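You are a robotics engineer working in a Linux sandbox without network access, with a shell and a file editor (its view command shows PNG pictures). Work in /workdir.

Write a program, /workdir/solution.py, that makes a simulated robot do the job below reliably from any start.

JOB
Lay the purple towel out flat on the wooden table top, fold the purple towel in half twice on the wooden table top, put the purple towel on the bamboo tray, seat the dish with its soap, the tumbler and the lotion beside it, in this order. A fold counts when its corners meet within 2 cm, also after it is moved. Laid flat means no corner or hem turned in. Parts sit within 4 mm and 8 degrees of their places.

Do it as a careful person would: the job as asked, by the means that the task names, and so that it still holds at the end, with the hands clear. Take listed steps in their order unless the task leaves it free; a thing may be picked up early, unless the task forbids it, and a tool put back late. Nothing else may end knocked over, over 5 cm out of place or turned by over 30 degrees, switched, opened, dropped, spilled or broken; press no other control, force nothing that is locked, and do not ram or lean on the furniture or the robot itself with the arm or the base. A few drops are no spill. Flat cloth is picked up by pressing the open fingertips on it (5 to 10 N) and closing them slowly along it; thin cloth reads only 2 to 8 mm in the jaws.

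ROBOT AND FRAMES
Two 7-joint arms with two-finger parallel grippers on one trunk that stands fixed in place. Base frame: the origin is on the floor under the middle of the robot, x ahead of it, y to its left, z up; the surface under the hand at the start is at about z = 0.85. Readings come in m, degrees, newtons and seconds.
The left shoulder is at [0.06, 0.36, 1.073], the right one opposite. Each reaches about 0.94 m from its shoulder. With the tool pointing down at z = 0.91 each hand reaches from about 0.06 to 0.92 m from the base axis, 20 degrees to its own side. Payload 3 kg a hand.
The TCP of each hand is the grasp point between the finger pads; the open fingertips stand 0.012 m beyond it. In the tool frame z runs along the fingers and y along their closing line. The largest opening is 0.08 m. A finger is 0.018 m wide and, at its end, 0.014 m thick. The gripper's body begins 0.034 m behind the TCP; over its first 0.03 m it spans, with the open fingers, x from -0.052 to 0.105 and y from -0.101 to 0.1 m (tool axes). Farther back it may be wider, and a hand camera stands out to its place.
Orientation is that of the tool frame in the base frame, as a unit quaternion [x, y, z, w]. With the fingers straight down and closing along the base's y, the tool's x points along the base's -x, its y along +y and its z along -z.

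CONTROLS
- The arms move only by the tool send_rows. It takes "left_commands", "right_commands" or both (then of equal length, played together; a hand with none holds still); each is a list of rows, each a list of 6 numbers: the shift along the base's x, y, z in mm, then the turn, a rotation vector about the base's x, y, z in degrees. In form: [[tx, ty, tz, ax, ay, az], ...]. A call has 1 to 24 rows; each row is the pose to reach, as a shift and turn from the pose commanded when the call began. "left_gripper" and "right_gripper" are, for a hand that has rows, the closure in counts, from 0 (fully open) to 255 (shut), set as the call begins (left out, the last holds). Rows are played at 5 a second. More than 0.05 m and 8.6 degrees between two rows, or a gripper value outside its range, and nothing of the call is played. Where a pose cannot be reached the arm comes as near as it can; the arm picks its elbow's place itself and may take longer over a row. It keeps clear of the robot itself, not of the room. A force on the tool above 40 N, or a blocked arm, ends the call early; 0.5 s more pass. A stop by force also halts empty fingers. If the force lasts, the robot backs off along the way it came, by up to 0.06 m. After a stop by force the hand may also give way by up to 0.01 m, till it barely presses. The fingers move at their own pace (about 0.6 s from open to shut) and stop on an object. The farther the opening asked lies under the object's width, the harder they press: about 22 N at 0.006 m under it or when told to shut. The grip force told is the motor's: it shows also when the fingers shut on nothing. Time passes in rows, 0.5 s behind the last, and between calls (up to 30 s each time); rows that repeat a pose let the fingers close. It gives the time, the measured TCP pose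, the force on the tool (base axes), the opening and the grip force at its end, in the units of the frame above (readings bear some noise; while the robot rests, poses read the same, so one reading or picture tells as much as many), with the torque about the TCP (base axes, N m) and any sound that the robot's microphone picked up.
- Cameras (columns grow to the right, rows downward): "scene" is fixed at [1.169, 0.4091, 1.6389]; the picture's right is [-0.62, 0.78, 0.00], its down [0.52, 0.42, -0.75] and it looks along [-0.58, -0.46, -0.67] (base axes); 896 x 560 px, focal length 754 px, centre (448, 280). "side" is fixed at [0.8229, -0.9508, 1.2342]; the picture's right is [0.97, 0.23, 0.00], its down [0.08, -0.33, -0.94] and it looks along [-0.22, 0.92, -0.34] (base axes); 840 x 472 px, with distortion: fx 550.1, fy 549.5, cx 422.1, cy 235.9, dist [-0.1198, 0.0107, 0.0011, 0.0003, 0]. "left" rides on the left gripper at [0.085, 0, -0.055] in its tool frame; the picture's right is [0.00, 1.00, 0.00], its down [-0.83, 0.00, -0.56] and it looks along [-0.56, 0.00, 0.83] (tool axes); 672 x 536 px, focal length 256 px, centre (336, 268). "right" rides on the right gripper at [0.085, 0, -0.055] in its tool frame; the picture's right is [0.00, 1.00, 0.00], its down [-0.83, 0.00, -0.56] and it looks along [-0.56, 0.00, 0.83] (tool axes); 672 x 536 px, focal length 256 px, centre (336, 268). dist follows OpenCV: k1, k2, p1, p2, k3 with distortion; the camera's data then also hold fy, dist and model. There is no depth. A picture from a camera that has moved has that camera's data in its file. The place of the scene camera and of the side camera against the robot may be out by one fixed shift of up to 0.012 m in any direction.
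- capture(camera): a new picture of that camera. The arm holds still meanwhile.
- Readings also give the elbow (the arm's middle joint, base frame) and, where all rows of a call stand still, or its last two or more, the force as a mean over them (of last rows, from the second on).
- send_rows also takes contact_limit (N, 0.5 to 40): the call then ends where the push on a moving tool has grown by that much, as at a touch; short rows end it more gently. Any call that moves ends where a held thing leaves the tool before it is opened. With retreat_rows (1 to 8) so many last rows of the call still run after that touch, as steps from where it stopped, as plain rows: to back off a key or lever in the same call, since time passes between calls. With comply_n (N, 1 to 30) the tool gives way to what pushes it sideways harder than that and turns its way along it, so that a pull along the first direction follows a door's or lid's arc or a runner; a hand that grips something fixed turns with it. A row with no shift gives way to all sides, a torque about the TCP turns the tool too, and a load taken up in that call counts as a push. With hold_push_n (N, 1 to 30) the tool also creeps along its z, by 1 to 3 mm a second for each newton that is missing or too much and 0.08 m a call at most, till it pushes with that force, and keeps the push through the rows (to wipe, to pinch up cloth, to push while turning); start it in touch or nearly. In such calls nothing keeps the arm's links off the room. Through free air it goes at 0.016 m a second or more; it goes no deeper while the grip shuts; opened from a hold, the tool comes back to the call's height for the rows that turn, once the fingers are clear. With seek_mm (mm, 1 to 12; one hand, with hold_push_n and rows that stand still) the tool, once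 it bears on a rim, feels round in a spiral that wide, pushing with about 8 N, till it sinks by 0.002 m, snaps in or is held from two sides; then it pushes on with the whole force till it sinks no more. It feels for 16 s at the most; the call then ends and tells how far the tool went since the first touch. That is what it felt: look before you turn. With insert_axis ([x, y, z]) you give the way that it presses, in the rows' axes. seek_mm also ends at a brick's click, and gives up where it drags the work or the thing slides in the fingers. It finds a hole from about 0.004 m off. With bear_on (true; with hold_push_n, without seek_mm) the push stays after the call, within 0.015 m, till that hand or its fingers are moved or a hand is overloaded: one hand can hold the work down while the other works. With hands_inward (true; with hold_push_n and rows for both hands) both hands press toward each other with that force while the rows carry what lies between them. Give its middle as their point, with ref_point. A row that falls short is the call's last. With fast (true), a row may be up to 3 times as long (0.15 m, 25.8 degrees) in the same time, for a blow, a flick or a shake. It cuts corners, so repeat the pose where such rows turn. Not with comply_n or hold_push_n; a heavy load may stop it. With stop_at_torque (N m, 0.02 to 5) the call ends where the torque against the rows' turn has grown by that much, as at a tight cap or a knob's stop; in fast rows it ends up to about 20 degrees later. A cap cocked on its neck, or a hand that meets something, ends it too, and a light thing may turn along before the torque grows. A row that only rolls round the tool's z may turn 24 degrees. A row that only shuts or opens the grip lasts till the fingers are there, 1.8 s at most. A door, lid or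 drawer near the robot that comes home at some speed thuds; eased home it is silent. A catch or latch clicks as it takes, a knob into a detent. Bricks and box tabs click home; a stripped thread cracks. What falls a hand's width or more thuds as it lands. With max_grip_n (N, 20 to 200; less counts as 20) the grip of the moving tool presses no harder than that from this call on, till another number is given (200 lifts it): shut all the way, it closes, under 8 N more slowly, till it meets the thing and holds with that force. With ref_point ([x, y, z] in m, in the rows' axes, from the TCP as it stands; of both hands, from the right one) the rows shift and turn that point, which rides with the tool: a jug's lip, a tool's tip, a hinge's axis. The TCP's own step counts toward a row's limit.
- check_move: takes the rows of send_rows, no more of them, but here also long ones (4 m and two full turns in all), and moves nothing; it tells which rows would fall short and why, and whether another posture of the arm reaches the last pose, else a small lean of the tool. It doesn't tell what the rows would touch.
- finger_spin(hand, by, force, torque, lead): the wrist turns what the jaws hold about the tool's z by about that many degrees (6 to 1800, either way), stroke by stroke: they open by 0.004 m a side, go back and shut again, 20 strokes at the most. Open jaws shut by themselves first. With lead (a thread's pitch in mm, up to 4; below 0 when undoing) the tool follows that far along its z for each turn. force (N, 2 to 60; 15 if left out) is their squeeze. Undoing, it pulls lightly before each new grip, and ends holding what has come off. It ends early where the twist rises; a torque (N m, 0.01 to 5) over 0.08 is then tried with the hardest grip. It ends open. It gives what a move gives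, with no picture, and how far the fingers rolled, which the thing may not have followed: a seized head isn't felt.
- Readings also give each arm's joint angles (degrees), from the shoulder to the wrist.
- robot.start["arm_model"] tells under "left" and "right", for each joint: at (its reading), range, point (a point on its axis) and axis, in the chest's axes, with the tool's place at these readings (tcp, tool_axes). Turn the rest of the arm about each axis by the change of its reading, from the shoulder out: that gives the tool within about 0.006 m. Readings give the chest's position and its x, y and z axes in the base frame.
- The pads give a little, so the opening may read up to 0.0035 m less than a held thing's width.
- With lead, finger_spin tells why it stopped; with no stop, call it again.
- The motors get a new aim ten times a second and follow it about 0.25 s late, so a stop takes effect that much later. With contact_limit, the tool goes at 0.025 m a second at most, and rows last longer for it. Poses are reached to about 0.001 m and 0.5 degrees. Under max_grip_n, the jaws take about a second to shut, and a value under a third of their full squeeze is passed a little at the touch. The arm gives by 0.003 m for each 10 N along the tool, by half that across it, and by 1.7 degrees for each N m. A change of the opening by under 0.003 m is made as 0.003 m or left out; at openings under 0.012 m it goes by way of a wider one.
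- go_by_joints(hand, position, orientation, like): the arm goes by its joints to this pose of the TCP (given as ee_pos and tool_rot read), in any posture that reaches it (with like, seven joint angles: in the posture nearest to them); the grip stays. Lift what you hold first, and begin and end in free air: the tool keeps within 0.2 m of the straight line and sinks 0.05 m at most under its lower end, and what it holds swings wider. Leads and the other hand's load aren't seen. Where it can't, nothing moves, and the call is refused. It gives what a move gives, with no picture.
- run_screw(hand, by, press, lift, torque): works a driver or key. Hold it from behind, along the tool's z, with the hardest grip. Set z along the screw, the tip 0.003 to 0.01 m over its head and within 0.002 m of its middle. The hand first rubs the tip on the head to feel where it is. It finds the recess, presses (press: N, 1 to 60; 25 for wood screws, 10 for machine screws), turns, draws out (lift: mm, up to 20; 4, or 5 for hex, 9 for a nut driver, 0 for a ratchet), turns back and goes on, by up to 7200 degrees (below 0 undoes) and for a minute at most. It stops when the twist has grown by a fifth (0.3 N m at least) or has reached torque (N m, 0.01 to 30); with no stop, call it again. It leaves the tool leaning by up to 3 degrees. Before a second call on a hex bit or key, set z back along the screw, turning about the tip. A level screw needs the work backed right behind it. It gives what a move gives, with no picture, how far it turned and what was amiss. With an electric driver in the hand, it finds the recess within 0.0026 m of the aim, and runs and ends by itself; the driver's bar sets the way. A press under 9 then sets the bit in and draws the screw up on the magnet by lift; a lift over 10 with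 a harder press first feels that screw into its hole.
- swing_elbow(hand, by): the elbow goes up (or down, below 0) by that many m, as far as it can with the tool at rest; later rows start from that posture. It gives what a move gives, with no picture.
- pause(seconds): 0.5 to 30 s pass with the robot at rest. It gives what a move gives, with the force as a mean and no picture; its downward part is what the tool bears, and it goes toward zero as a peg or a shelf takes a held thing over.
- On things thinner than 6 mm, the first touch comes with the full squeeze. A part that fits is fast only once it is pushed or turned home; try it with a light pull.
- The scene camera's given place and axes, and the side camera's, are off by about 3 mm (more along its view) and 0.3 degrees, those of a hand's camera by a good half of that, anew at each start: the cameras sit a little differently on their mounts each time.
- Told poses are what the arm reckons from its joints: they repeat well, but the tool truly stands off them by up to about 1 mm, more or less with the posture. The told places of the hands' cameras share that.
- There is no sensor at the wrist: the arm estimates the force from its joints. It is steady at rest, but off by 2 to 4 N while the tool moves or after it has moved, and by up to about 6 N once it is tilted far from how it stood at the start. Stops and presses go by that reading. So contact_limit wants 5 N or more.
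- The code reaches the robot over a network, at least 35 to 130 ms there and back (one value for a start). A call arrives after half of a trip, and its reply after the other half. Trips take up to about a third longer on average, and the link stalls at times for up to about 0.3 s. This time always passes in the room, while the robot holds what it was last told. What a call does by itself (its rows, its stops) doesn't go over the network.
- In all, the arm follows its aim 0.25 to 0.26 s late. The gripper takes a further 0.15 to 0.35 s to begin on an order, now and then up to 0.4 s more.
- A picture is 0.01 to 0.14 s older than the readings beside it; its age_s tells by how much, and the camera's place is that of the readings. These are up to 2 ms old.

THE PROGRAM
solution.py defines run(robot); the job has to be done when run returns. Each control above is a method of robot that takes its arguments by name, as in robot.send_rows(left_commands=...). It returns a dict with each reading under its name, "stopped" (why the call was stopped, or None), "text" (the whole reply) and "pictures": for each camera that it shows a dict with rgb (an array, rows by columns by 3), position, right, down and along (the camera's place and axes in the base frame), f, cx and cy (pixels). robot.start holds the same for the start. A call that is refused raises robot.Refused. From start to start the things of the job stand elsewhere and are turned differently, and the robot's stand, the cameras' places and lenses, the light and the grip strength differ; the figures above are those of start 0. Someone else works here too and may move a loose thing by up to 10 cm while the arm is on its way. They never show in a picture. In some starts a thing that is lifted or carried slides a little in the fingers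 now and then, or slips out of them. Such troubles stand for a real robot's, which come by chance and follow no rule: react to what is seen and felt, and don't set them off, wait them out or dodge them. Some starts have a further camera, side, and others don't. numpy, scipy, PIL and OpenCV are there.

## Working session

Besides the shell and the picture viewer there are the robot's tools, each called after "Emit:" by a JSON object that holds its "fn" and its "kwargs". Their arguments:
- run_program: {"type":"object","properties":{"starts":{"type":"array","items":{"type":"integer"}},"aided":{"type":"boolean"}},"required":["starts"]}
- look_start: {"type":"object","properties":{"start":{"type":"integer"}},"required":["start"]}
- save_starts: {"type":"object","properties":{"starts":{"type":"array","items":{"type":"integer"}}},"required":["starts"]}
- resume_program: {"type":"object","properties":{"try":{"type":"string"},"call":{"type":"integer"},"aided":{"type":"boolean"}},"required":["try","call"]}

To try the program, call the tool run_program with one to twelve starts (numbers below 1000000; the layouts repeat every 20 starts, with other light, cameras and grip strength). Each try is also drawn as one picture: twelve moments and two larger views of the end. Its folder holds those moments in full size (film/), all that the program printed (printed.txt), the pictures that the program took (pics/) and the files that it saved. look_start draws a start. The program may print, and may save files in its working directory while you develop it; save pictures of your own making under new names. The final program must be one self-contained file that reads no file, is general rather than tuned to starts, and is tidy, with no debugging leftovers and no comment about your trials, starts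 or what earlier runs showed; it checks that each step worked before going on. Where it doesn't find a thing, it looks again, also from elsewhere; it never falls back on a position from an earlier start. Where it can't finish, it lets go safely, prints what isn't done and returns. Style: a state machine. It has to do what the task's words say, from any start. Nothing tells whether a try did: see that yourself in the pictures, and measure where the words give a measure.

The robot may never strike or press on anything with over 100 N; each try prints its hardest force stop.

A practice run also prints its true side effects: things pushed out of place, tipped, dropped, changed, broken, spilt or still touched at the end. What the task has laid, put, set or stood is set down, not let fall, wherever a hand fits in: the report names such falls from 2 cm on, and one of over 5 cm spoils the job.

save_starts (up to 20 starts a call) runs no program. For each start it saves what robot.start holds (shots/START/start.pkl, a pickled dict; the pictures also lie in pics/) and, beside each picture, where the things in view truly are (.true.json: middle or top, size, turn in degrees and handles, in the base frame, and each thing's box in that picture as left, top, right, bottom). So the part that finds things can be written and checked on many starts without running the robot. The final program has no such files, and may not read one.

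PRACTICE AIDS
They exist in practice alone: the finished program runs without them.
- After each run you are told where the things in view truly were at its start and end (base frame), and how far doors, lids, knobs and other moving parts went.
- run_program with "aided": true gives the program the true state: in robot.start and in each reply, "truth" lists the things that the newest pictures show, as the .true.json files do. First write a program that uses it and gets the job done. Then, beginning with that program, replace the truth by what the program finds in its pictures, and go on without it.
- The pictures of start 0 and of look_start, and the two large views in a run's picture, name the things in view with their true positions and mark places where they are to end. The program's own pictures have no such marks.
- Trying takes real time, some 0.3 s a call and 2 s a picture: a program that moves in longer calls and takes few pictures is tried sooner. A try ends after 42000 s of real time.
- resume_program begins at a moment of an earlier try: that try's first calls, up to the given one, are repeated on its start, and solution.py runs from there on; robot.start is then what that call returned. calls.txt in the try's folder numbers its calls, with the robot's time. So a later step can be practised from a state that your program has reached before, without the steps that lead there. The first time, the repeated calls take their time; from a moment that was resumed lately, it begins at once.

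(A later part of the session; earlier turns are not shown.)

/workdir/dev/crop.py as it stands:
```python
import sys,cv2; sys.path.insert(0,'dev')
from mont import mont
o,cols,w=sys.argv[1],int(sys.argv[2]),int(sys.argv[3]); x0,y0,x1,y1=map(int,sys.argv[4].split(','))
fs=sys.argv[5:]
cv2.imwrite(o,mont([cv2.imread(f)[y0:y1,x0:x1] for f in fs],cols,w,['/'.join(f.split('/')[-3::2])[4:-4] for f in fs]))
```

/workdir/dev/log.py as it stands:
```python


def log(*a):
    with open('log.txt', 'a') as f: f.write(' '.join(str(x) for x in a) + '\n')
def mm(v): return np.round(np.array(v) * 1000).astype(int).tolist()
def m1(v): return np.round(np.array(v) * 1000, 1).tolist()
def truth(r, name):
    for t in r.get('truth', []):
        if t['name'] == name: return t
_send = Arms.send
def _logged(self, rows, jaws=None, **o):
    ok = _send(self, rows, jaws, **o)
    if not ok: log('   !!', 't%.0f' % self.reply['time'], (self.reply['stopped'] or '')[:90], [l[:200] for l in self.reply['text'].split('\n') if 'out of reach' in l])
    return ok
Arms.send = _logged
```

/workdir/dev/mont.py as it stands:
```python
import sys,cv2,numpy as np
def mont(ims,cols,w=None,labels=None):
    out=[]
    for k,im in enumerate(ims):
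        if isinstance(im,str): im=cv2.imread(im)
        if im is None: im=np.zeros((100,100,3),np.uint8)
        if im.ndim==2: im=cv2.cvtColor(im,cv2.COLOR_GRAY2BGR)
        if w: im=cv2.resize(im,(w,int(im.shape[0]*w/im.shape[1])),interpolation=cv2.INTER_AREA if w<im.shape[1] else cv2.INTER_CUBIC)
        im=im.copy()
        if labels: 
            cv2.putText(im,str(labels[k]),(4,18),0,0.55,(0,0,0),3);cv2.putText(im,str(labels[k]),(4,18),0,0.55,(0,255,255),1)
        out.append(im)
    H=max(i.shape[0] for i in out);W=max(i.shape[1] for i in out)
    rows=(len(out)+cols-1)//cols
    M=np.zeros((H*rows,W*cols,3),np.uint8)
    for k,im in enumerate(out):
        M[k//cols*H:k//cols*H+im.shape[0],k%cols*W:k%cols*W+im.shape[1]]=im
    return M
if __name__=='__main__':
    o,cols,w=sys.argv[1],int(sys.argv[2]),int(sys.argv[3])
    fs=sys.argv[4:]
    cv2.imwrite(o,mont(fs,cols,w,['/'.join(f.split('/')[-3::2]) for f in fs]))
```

```bash
cd /workdir; python dev/crop.py pics/m.png 4 420 96,100,576,440 $(ls runs/022_start2/pics/*_right.png | tail -10)
```

```text
(no output)
```

View /workdir/pics/m.png

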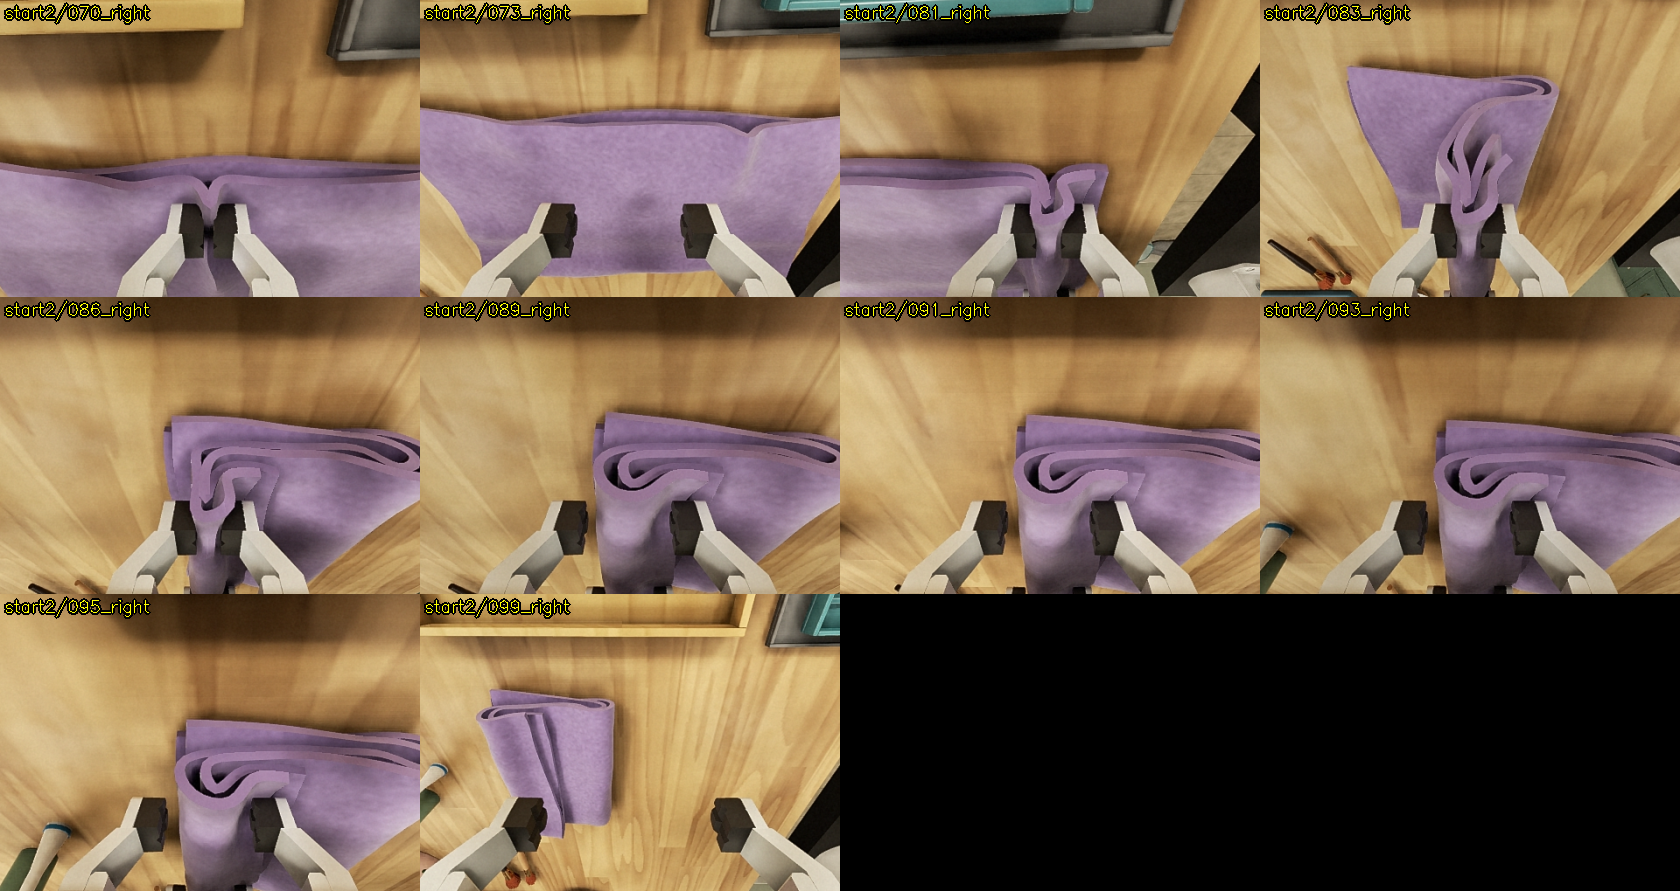

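```bash
cd /workdir; ls; ls dev src
```

```text
dev
pics
runs
shots
solution.py
src
start0
dev:
base.py
crop.py
idmap.py
ids.py
kin.py
lg.sh
log.py
mk.sh
mont.py
o1.py
p1.py
p2.py
p3.py
p4.py
p5.py
p6.py
q1.py
q2.py
q3.py
qflat.py
qlib.py
r.py
rect.py
summ.py
tab.sh

src:
a_motion.py
```

```bash
cd /workdir; cat src/a_motion.py; cat dev/mk.sh; cat dev/qlib.py
```

```text
import math
from dataclasses import dataclass, replace

import cv2
import numpy as np
from scipy.optimize import least_squares, minimize
from scipy.spatial.transform import Rotation

TABLE_Z = 0.85
LEFT, RIGHT = "left", "right"
BOTH = (LEFT, RIGHT)
SHOULDER = {LEFT: np.array([0.06, 0.36]), RIGHT: np.array([0.06, -0.36])}
FULL_OPENING = 0.08
FINGERTIP = 0.012


class StepFailed(Exception):
    """A step did not give the result that the next one needs."""


def vec(*values):
    return np.array(values, float)


def unit(v):
    return v / np.linalg.norm(v)


def heading(degrees):
    return vec(math.cos(math.radians(degrees)), math.sin(math.radians(degrees)))


def bearing(v):
    return math.degrees(math.atan2(v[1], v[0]))


def left_of(v):
    return vec(-v[1], v[0])


def wrap(degrees, period=360.0, around=0.0):
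    return (degrees - around + period / 2) % period - period / 2 + around


# ---------------------------------------------------------------- motion

FINGERS_DOWN = Rotation.from_quat([0, 1, 0, 0])


@dataclass(frozen=True)
class Pose:
    """A tool pose: place, height over the table, turn about the vertical, lean of the fingers.

    At yaw 0 the jaws close along y and the camera is on the robot's side.
    The lean is a horizontal vector, in degrees, toward which the fingers point.
    """
    xy: np.ndarray
    height: float
    yaw: float = 0.0
    lean: np.ndarray = (0.0, 0.0)

    @property
    def point(self):
        return vec(*self.xy, TABLE_Z + self.height)

    @property
    def rotation(self):
        tip = Rotation.from_rotvec([self.lean[1], -self.lean[0], 0], degrees=True)
        return tip * Rotation.from_euler("z", self.yaw, degrees=True) * FINGERS_DOWN

    @staticmethod
    def measured(point, quaternion, near_yaw):
        rotation = Rotation.from_quat(quaternion)
        fingers = rotation.apply([0, 0, 1])
        spread = math.hypot(fingers[0], fingers[1])
        lean = fingers[:2] / max(spread, 1e-9) * math.degrees(math.atan2(spread, -fingers[2]))
        upright = Rotation.from_rotvec([-lean[1], lean[0], 0], degrees=True) * rotation
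        yaw = wrap(bearing(upright.apply([-1, 0, 0])), around=near_yaw)
        return Pose(vec(*point[:2]), point[2] - TABLE_Z, yaw, lean)

    def at(self, height):
        return replace(self, height=height)

    def moved(self, by=(0.0, 0.0), up=0.0):
        return replace(self, xy=self.xy + np.asarray(by), height=self.height + up)

    def toward(self, other, share):
        def mix(a, b):
            return np.asarray(a) + (np.asarray(b) - np.asarray(a)) * share
        return Pose(mix(self.xy, other.xy), float(mix(self.height, other.height)),
                    float(mix(self.yaw, other.yaw)), mix(self.lean, other.lean))

    def rows_to(self, other, step):
        turn = abs(other.yaw - self.yaw) + np.linalg.norm(np.subtract(other.lean, self.lean))
        return max(1, math.ceil(np.linalg.norm(other.point - self.point) / step), math.ceil(turn / 8.0))


def stretch(hand, xy):
    return float(np.linalg.norm(xy - SHOULDER[hand]))


def lean_needed(hand, xy, height):
    """How far the fingers must lean away from the shoulder to get there."""
    distance = stretch(hand, xy) + np.interp(height, [0.1, 0.2, 0.3, 0.4], [0, 0.02, 0.05, 0.1])
    return float(np.interp(distance, [0.79, 0.84, 0.88, 0.905], [0, 15, 30, 45]))


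def within_reach(hand, pose):
    """The pose, leaning outward if it is too far for upright fingers."""
    outward = unit(pose.xy - SHOULDER[hand])
    needed = lean_needed(hand, pose.xy, pose.height)
    missing = max(0.0, needed - np.dot(pose.lean, outward)) if needed else 0.0
    return replace(pose, lean=np.asarray(pose.lean) + outward * missing)


class Arms:
    """Moves both hands through absolute poses and keeps the latest readings."""

    def __init__(self, robot):
        self.robot = robot
        self.pose = {hand: Pose(vec(0, 0), 0) for hand in BOTH}
        self.note(robot.start)

    def note(self, reply):
        self.reply = reply
        for hand in BOTH:
            self.pose[hand] = Pose.measured(
                reply[hand + "_ee_pos"], reply[hand + "_tool_rot"], self.pose[hand].yaw)

    def opening(self, hand):
        return self.reply[hand + "_opening"]

    def send(self, rows, jaws=None, **options):
        """One call; True if all of it was played."""
        for hand, poses in rows.items():
            now = self.pose[hand]
            options[hand + "_commands"] = [
                [*((pose.point - now.point) * 1000).tolist(),
                 *(pose.rotation * now.rotation.inv()).as_rotvec(degrees=True).tolist()]
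                for pose in poses]
            if jaws is not None:
                options[hand + "_gripper"] = round(255 * (1 - min(jaws, FULL_OPENING) / FULL_OPENING))
        self.note(self.robot.send_rows(**options))
        return not self.reply["stopped"] and "out of reach" not in self.reply["text"]

    def try_move(self, *stations, step=0.045, dwell=0, **options):
        """Goes through the stations, each a dict of hand and pose; False if cut short."""
        rows = {hand: [self.pose[hand]] for hand in stations[0]}
        for station in stations:
            count = max(rows[hand][-1].rows_to(pose, step) for hand, pose in station.items())
            for hand, pose in station.items():
                start = rows[hand][-1]
                rows[hand] += [start.toward(pose, (k + 1) / count) for k in range(count)]
        rows = {hand: poses[1:] + poses[-1:] * dwell for hand, poses in rows.items()}
        total = len(next(iter(rows.values())))
        size = math.ceil(total / math.ceil(total / 24))
        for first in range(0, total, size):
            if not self.send({hand: poses[first:first + size] for hand, poses in rows.items()}, **options):
                return False
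            options.pop("jaws", None)
        return True

    def move(self, *stations, **options):
        if not self.try_move(*stations, **options):
            raise StepFailed(self.reply["stopped"] or "a pose was out of reach")

    def stay(self, hands, rows=1, **options):
        return self.send({hand: [self.pose[hand]] * rows for hand in hands}, **options)

    def raised(self, hands, up, by=(0.0, 0.0)):
        return {hand: self.pose[hand].moved(by, up) for hand in hands}
mk () 
{ 
    ( echo "import json";
    echo "STARTS = $1";
    shift;
    cat src/a_motion.py dev/log.py dev/idmap.py "$@" ) > solution.py;
    python -c "import ast;ast.parse(open('solution.py').read())"
}


def TC(A): return np.array(truth(A.last, 'purple towel')['own_corners'])
def spread(C): return int(round(1000 * max(np.linalg.norm((a - b)[:2]) for a in C for b in C)))
def jaw(A, hs): return ' '.join('%s o%.1f h%.0f' % (h[0], A.opening(h) * 1000, A.pose[h].height * 1000) for h in hs)
def cap(A, tag, *cams):
    for c in cams:
        r = A.robot.capture(camera=c); A.n += 1; t = truth(r, 'purple towel')
        if t: A.last = r
        log('PIC', A.n, tag, c, json.dumps({'tcp': A.reply[c + '_ee_pos'] if c in BOTH else None, 'q': A.reply[c + '_tool_rot'] if c in BOTH else None, 'truth': [t for t in r['truth'] if any(w in t['name'] for w in ('bamboo', 'purple'))]}))
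    return truth(A.last, 'purple towel')
def say(*a): log(*a); print(*[str(x).replace(', ', ',') for x in a])
def err(A, tag, *cams):
    cap(A, tag, *cams); C = TC(A); say('E', tag, mm(C[1:] - C[0]), spread(C), 'c0', mm(C[0])); return C
def pinch(A, G, op, force=8, tag=''):
    A.move({h: p.at(max(0.06, p.height + 0.04)) for h, p in G.items()}, jaws=op)
    A.move({h: p.moved(up=FINGERTIP) for h, p in G.items()})
    A.stay(G, 4, hold_push_n=force); a = jaw(A, G)
    A.stay(G, 3, hold_push_n=force, jaws=0)
    A.try_move(A.raised(G, 0.004), jaws=0)
    log('PINCH', tag, 't%.0f' % A.reply['time'], a, '|', jaw(A, G))
def unpinch(A, hs, op):
    A.stay(hs, 3, hold_push_n=4, jaws=op); A.move(A.raised(hs, 0.04))
YAW = {LEFT: -90, RIGHT: 90}; SIDE = {LEFT: 1, RIGHT: -1}
def pair(x, y, w, height, tip=0.0):
    return {h: within_reach(h, Pose(vec(x, y + SIDE[h] * w), height, YAW[h], vec(0, -SIDE[h] * tip))) for h in BOTH}
def half(A): return np.linalg.norm(A.pose[LEFT].xy - A.pose[RIGHT].xy) / 2
def begin(robot):
    A = Arms(robot); A.n = 0; A.last = robot.start; return A
def strip(A, tag, *cams):
    cap(A, tag, *cams); C = TC(A); say('S', tag, 'near', mm(C[3] - C[2]), 'far', mm(C[0] - C[1]), 'len', mm([np.linalg.norm(C[1] - C[2]), np.linalg.norm(C[0] - C[3])]), jaw(A, BOTH)); return C
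def f2(A, e, y2, op=0.06, force=9, d2=-0.002, tip=8, far_in=0.148, near_in=0.022, stages=(), lay=True, close_force=None, shut=0):
    C = strip(A, 'T0', LEFT)
    far, near = (C[0] + C[1])[:2] / 2, (C[2] + C[3])[:2] / 2; n = unit(far - near); u = left_of(n); a = bearing(n)
    g = C.mean(0)[:2] - n * d2
    G = {LEFT: Pose(g + u * far_in, 0.009, a - 90, -u * tip), RIGHT: Pose(g + u * near_in, 0.009, a + 90, u * tip)}
    A.move({h: p.at(0.06) for h, p in G.items()}, jaws=op)
    A.move({h: p.moved(up=FINGERTIP) for h, p in G.items()})
    A.stay(G, 4, hold_push_n=force)
    if stages: strip(A, 'pressed', RIGHT)
    for s in stages: A.stay(G, 2, hold_push_n=close_force or force, jaws=s); strip(A, 'at %g' % s, RIGHT)
    A.stay(G, 3, hold_push_n=close_force or force, jaws=shut); strip(A, 'shut', RIGHT); say('grip', A.reply['left_grasp_force'], A.reply['right_grasp_force'])
    if not shut: A.try_move(A.raised(G, 0.004), jaws=0)
    if lay: drape2(A, e, y2, tip)
def drape2(A, e, y2, tip=8, look=True):
    w = half(A)
    A.move(A.raised(BOTH, 0.1), pair(e + 0.14, y2, w, 0.18, tip), pair(e - 0.06, y2, w, 0.18, tip), step=0.03)
    A.move(pair(e - 0.06, y2, w, 0.128, tip), step=0.02, dwell=1); strip(A, 'HANG2', RIGHT)
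    A.move(pair(e + 0.05, y2, w, 0.122, tip), pair(e + 0.19, y2, w, 0.032, tip), step=0.02); err(A, 'LAID2', RIGHT)
    A.stay(BOTH, jaws=0.075); A.move(A.raised(BOTH, 0.07, (0.01, 0)))
    A.move(pair(e + 0.12, y2, 0.085, 0.15), jaws=0.08); return err(A, 'FOLD2', RIGHT)
def f1(A, e, yc, op=0.045, d1=0.001, force=8):
    cap(A, 'F', LEFT); C = TC(A)
    ml, mr = (C[2] + C[3])[:2] / 2, (C[0] + C[1])[:2] / 2; u = unit(ml - mr); n = left_of(u); a = bearing(u) - 90
    pinch(A, {LEFT: Pose(ml - u * 0.023 + n * d1, 0.004, a - 90), RIGHT: Pose(mr + u * 0.023 + n * d1, 0.004, a + 90)}, op, force, tag='F1'); w = half(A); h = 0.1825 - op / 2
    A.move(A.raised(BOTH, 0.12), pair(e + 0.12, yc, w, 0.21), pair(e - 0.05, yc, w, 0.21), step=0.035)
    A.move(pair(e - 0.05, yc, w, h), step=0.025, dwell=1); strip(A, 'HANG1', RIGHT)
    A.move(pair(e + 0.055, yc, w, h - 0.005), pair(e + 0.055 + h, yc, w, 0.022), step=0.02); strip(A, 'LAID1', RIGHT)
    A.stay(BOTH, jaws=0.06); A.move(A.raised(BOTH, 0.07, (0.01, 0)))
    A.move(pair(e + 0.125, yc, 0.1, 0.16), jaws=0.08); return strip(A, 'FOLD1', RIGHT)
def turn(A, e, ty, yc):
    C = TC(A); y2 = ty + 0.235
    cl, cr = (C[2] + C[3])[:2] / 2, (C[0] + C[1])[:2] / 2; u = unit(cl - cr); a = bearing(u) - 90; g = (cl + cr) / 2 - left_of(u) * 0.085
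    A.move({LEFT: Pose(g, 0.08, a - 180), RIGHT: Pose(vec(e + 0.1, yc - 0.33), 0.18, 90)}); A.move({LEFT: Pose(g, 0.024, a - 180)}); A.stay([LEFT], 4, hold_push_n=5); z = A.pose[LEFT].height
    A.try_move({LEFT: Pose(vec(e + 0.185, ty + 0.305), z, -155)}, {LEFT: Pose(vec(e + 0.185, ty + 0.305), z, -115)}, {LEFT: Pose(vec(e + 0.165, y2), z, -88)}, step=0.015, hold_push_n=5)
    A.move(A.raised([LEFT], 0.06))
    A.move(pair(e + 0.165, y2, 0.085, 0.15))
def valley(A, e, y2, tent=0.04, tent_f=5, op=0.06, inset=0.034, carry_h=0.042, back=0.0, lean=0, pics=True):
    C = strip(A, 'T0', LEFT)
    far, near = (C[0] + C[1])[:2] / 2, (C[2] + C[3])[:2] / 2; n = unit(far - near); u = left_of(n); a = bearing(n)
    if tent:
        A.move({LEFT: Pose(vec(e + 0.15, y2 + 0.16), 0.15, -90)})
        pinch(A, {RIGHT: Pose(C.mean(0)[:2] + u * 0.022, 0.009, a + 90)}, tent, tent_f); strip(A, 'tent', RIGHT)
        A.stay([RIGHT], 2, jaws=0.05); A.move(A.raised([RIGHT], 0.05)); C = strip(A, 'tent left', RIGHT)
    g = C[2, :2] + n * (inset + max(0, (C[3] - C[2])[:2] @ n) * 0.5); tip = 8
    G = {LEFT: Pose(g + u * 0.148, 0.009, a - 90, -u * tip), RIGHT: Pose(g + u * 0.022, 0.009, a + 90, u * tip)}
    pinch(A, G, op, 9); C1 = strip(A, 'hem', RIGHT); w = half(A)
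    L = (C[1, :2] - g) @ n; far = C1[1, :2] + u * 0.085
    def S(x, h, ln=0): return {k: replace(p, lean=p.lean + vec(ln, 0)) for k, p in pair(*(far + n * x), w, h, tip).items()}
    end = -(inset - back) + 0.01
    A.move(S(-L + 0.06, 0.085), S(-L + 0.12, 0.115), S(-L + 0.17, 0.10), step=0.02); strip(A, 'over', RIGHT)
    A.move(S(end - 0.02, 0.065, lean / 2), S(end, carry_h, lean), step=0.012); err(A, 'down', RIGHT)
    return n, u, S, end
```

```bash
cd /workdir; cat dev/o1.py; cat dev/qflat.py; cat dev/log.py; cat dev/rect.py; ls runs; ls runs/010_start0/pics | head -60
```

```text
def run(robot):
    A = Arms(robot); sid = start_id(robot); log('start', sid); R = RIGHT
    k = [0, 2, 8, 12, 13, 17, 5, 18].index(sid)
    def cap(tag, cam=R):
        r = robot.capture(camera=cam); cap.r = r; cap.n += 1; log('PIC', cap.n, tag, cam, 'open %.4f' % A.opening(cam), json.dumps({'tcp': A.reply[cam + '_ee_pos'], 'q': A.reply[cam + '_tool_rot'], 'truth': [t for t in r['truth'] if any(w in t['name'] for w in ('soap', 'tumbler', 'lotion', 'bamboo', 'purple', 'goods'))]}))
        return r
    cap.n = 0
    T = truth(robot.start, 'wooden table top')['top']; e = T[0] - 0.4; ty = T[1]
    A.move({LEFT: Pose(vec(0.5, 0.35), 0.32), R: Pose(vec(0.52, -0.28), 0.32)}); cap('V1', LEFT); cap('V1')
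    tw = np.array(truth(cap.r, 'purple towel')['centre'][:2]) if truth(cap.r, 'purple towel') else vec(e + 0.13, ty + 0.53)
    A.move({LEFT: Pose(tw + [0.05, 0], 0.14), R: Pose(vec(e + 0.19, ty - 0.07), 0.22)}); cap('V2', LEFT); cap('V2')
    tray = np.array(truth(cap.r, 'bamboo guest tray')['centre'][:2])
    err = vec(*[(0, 0), (2, 0), (0, 2), (-2, 2), (3, -1), (-1, -3), (0, 0), (-1, 1)][k]) / 1000; dyaw = [0, 0, 1, 0, 2, -1, -2, 0][k]
    opts = {'max_grip_n': 22} if k % 2 else {}
    for name, sx, width, tall, gh in (('ribbed soap dish', -0.0695, 0.056, 0.018, 0.02), ('guest soap', -0.0695, 0.044, 0.024, 0.025), ('teal tumbler', 0.017, 0.056, 0.078, 0.064), ('guest lotion bottle', 0.083, 0.03, 0.078, [0.066, 0.055][k // 2 % 2])):
        A.move({R: Pose(vec(e + 0.14, ty - 0.08), 0.2, A.pose[R].yaw if abs(A.pose[R].yaw) < 100 else 90)}, jaws=0.08); cap('V3')
        t = truth(cap.r, name); xy = np.array(t['centre'][:2]); seat = tray + [sx, -0.108]; pitch = 0; floor = 0.006
        if name == 'ribbed soap dish': yaw, yaw2 = wrap(t['yaw'] + 90, 180, 90), dyaw
        elif name == 'guest soap':
            yaw, yaw2 = wrap(t['yaw'] + 90, 180, 0), 0; pitch = -20 if yaw > 15 else 0; floor = 0.011
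            seat = np.array(truth(cap.r, 'ribbed soap dish')['centre'][:2]) if truth(cap.r, 'ribbed soap dish') else seat
        elif name == 'teal tumbler': yaw = yaw2 = 90
        else: yaw = yaw2 = 180; pitch = -lean_needed(R, seat, 0.1) * 1.1
        G = Pose(xy, 0.005 + gh, yaw, heading(yaw) * pitch); P = Pose(seat + (err if name != 'guest soap' else 0), floor + gh, yaw2, heading(yaw2) * pitch)
        A.move({R: Pose(xy + heading(yaw) * 0.07, 0.125, yaw)}); cap('A ' + name)
        A.move({R: G.at(max(G.height + 0.045, 0.085))}, jaws=min(0.08, width + 0.02)); cap('B ' + name)
        A.try_move({R: G}, step=0.02); cap('B2 ' + name)
        A.stay([R], 2, jaws=0, **opts); log('GRIP', name, A.opening(R), A.reply['right_grasp_force'], A.reply['right_wrist_force'], m1(A.pose[R].point - G.point))
        A.try_move({R: G.moved(up=0.1)}, step=0.03); cap('C ' + name)
        t = truth(cap.r, name); log('  inhand', m1(np.array(t['centre']) - A.pose[R].point), t['yaw'], t['tilt'], A.opening(R))
        A.try_move({R: P.moved(-heading(P.yaw) * -0.06, 0.1)}); cap('D ' + name)
        A.try_move({R: P.moved(up=0.06)}, {R: P.moved(up=0.024)}, step=0.03); cap('D2 ' + name)
        t = truth(cap.r, name); log('  inhand', m1(np.array(t['centre']) - A.pose[R].point), t['yaw'], t['tilt'], A.opening(R), 'tcp err', m1(A.pose[R].xy - P.xy))
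        A.try_move({R: P.moved(up=-0.006)}, step=0.004, contact_limit=6); log('  down', m1(A.pose[R].point - P.point), A.reply['right_wrist_force'], 't%.0f' % A.reply['time'])
        if A.pose[R].height > P.height + 0.002 and name != 'guest soap':
            A.stay([R], 3, hold_push_n=8, seek_mm=5, insert_axis=[0, 0, -1]); log('  seek', m1(A.pose[R].point - P.point), 't%.0f' % A.reply['time'], [l for l in A.reply['text'].split('\n') if not l.startswith(('left', 'right_', 'chest', 'truth'))][:3])
        A.stay([R], 1, jaws=width + 0.008)
        A.try_move({R: A.pose[R].moved(up=0.03)}, {R: A.pose[R].at(0.13)}, step=0.03)
        A.move({R: Pose(seat + heading(yaw2) * (0.07 if yaw2 != 0 else 0.02), 0.13, yaw2)}, jaws=0.08); cap('E ' + name)
        t = truth(cap.r, name); tr = truth(cap.r, 'bamboo guest tray')
        log('PLACED', name, mm(np.array(t['centre'][:2]) - tr['centre'][:2]), t['foot_top_z'], t['yaw'], t['tilt'], 'tray', m1(np.array(tr['centre'][:2]) - tray), tr['yaw'])
    A.move({R: Pose(tray + [0, -0.04], 0.15, 90)}); cap('END')


def flat(robot):
    A = Arms(robot); A.n = 0; A.last = robot.start; sid = start_id(robot); log('start', sid)
    k = STARTS.index(sid)
    T = truth(robot.start, 'wooden table top')['top']; e = T[0] - 0.4; ty = T[1]
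    yc = float(np.clip(0.0, ty + 0.28, ty + 0.31))
    A.move({LEFT: Pose(vec(0.5, 0.3), 0.3), RIGHT: Pose(vec(0.52, -0.28), 0.3)}); cap(A, 'V1', LEFT, RIGHT)
    C = TC(A); m = (C[1] + C[2])[:2] / 2
    A.move({LEFT: Pose(m + [0.0, 0], 0.15), RIGHT: Pose(vec(e + 0.1, ty + 0.1), 0.2, 90)}); cap(A, 'V2', LEFT, RIGHT)
    C = TC(A)
    if stretch(RIGHT, C[1, :2]) > 0.77:
        u = unit((C[2] - C[1])[:2]); g = (C[1] + C[2])[:2] / 2 + left_of(u) * 0.025; a = bearing(u) - 90
        A.move({LEFT: Pose(g, 0.06, a), RIGHT: Pose(vec(e + 0.1, ty - 0.0), 0.2, 90)}, jaws=0.04); A.move({LEFT: Pose(g, 0.036, a)}); A.stay([LEFT], 3, hold_push_n=6)
        A.try_move({LEFT: Pose(vec(e + 0.11, yc + 0.05), A.pose[LEFT].height, 0)}, step=0.02, hold_push_n=6); A.move(A.raised([LEFT], 0.05))
        A.move({LEFT: Pose(vec(e + 0.13, yc + 0.05), 0.15)}, jaws=0.08); cap(A, 'SLID', LEFT); C = TC(A)
    u = unit((C[2] - C[1])[:2]); n = left_of(u); a = bearing(u) - 90
    G = {LEFT: Pose(C[2, :2] - u * 0.022 + n * 0.026, 0.016, a - 90), RIGHT: Pose(C[1, :2] + u * 0.022 + n * 0.022, 0.016, a + 90)}
    A.move({h: p.at(0.11) for h, p in G.items()}); cap(A, 'OVERHEM', LEFT, RIGHT)
    op, f = 0.03, 5
    for i in range(4):
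        pinch(A, G, op, f, tag='hem %s' % ((op, f),)); A.move(A.raised(BOTH, 0.02)); log('  lifted', jaw(A, BOTH))
        if all(0.002 < A.opening(h) < 0.0063 for h in BOTH): break
        thick = max(A.opening(h) for h in BOTH) > 0.0063
        A.move(A.raised(BOTH, -0.02)); unpinch(A, BOTH, op); op += -0.004 if thick else 0.004; cap(A, 'UNP', LEFT); log('  moved', mm(TC(A) - C))
    w = half(A)
    A.move(A.raised(BOTH, 0.12), step=0.03)
    A.move(pair(e + 0.035, yc, w, 0.36), step=0.035, dwell=1); cap(A, 'HANG0', LEFT, RIGHT)
    end = pair(e + 0.335, yc, w, 0.022); roll = max(abs(p.lean[0]) for p in end.values())
    end = {h: p.at(max(0.022, 0.016 + 0.102 * math.sin(math.radians(roll)) - 0.034 * math.cos(math.radians(roll)))) for h, p in end.items()}
    A.move(pair(e + 0.035, yc, w, 0.31), step=0.025)
    A.try_move(end, step=0.035); log('laid', jaw(A, BOTH), [np.round(p.lean).tolist() for p in A.pose.values()], mm(A.pose[RIGHT].point - end[RIGHT].point))
    A.stay(BOTH, jaws=0.035); A.move(A.raised(BOTH, 0.05, (-0.02, 0)))
    A.move(pair(e + 0.17, yc, 0.1, 0.19), jaws=0.08); t = cap(A, 'FLAT', LEFT, RIGHT, 'scene'); C = TC(A)
    log('FLAT', mm(C - [e, yc, TABLE_Z]), t['lies_open'], t['top_z'], 'sides', mm([np.linalg.norm(C[2] - C[3]), np.linalg.norm(C[1] - C[0])]))
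    return A, k, e, ty, yc


def log(*a):
    with open('log.txt', 'a') as f: f.write(' '.join(str(x) for x in a) + '\n')
def mm(v): return np.round(np.array(v) * 1000).astype(int).tolist()
def m1(v): return np.round(np.array(v) * 1000, 1).tolist()
def truth(r, name):
    for t in r.get('truth', []):
        if t['name'] == name: return t
_send = Arms.send
def _logged(self, rows, jaws=None, **o):
    ok = _send(self, rows, jaws, **o)
    if not ok: log('   !!', 't%.0f' % self.reply['time'], (self.reply['stopped'] or '')[:90], [l[:200] for l in self.reply['text'].split('\n') if 'out of reach' in l])
    return ok
Arms.send = _logged
import sys,json,cv2,numpy as np
def load(f):
    j=json.load(open(f.replace('.png','.json'))); j['rgb']=cv2.imread(f)[:,:,::-1].copy(); return j
def proj(c,P):
    d=np.asarray(P,float)-c['position']; z=d@np.array(c['along'])
    return np.stack([c['cx']+c['f']*(d@np.array(c['right']))/z, c['cy']+c.get('fy',c['f'])*(d@np.array(c['down']))/z],-1)
def ortho(c,x0,x1,y0,y1,z,res=0.0005):
    """up = +x, left = +y"""
    X,Y=np.meshgrid(np.arange(x1,x0,-res),np.arange(y1,y0,-res),indexing='ij')
    uv=proj(c,np.stack([X,Y,np.full_like(X,z)],-1)).astype(np.float32)
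    return cv2.remap(c['rgb'],uv[...,0]-.5,uv[...,1]-.5,cv2.INTER_CUBIC)
def grid(im,x1,y1,res,ox=0,oy=0,step=0.02):
    im=im.copy()
    for k in range(-60,60):
        r=int(round((x1-(ox+k*step))/res)); c=int(round((y1-(oy+k*step))/res))
        if 0<=r<im.shape[0]: cv2.line(im,(0,r),(12,r),(0,0,255),1); cv2.putText(im,'%d'%(k*step*1000),(14,r+4),0,0.35,(0,0,255),1)
        if 0<=c<im.shape[1]: cv2.line(im,(c,0),(c,12),(0,0,255),1); cv2.putText(im,'%d'%(k*step*1000),(c-10,24),0,0.35,(0,0,255),1)
    return im
002_start1
003_start15
004_start11
004_start13
004_start2
004_start6
006_start11
006_start111
006_start12
006_start131
006_start151
006_start25
006_start31
006_start32
006_start45
006_start51
006_start71
006_start91
007_start11
007_start111
007_start131
007_start151
007_start31
007_start51
007_start71
007_start91
008_start11
008_start111
008_start131
008_start151
008_start171
008_start191
008_start211
008_start231
008_start31
008_start51
008_start71
008_start91
009_start11
009_start111
009_start131
009_start151
009_start171
009_start191
009_start211
009_start231
009_start31
009_start51
009_start71
009_start91
010_start0
010_start12
010_start13
010_start17
010_start18
010_start2
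010_start5
010_start8
011_start0
011_start12
011_start13
011_start14
011_start16
011_start17
011_start18
011_start2
011_start3
011_start5
011_start7
011_start9
012_start0
012_start12
012_start13
012_start14
012_start16
012_start17
012_start18
012_start2
012_start3
012_start5
012_start7
012_start9
013_start2
014_start2
015_start2
016_start2
017_start2
018_start2
019_start12
019_start18
019_start2
020_start2
021_start0
021_start12
021_start13
021_start14
021_start16
021_start17
021_start18
021_start2
021_start3
021_start5
021_start7
021_start9
022_start2
000_left.json
000_left.png
000_right.json
000_right.png
000_scene.json
000_scene.png
000_side.json
000_side.png
002_left.json
002_left.png
003_right.json
003_right.png
006_left.json
006_left.png
007_right.json
007_right.png
009_right.json
009_right.png
011_right.json
011_right.png
014_right.json
014_right.png
016_right.json
016_right.png
019_right.json
019_right.png
022_right.json
022_right.png
024_right.json
024_right.png
030_right.json
030_right.png
033_right.json
033_right.png
035_right.json
035_right.png
037_right.json
037_right.png
039_right.json
039_right.png
043_right.json
043_right.png
045_right.json
045_right.png
048_right.json
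048_right.png
054_right.json
054_right.png
056_right.json
056_right.png
058_right.json
058_right.png
061_right.json
061_right.png
063_right.json
063_right.png
066_right.json
066_right.png
069_right.json
069_right.png
```

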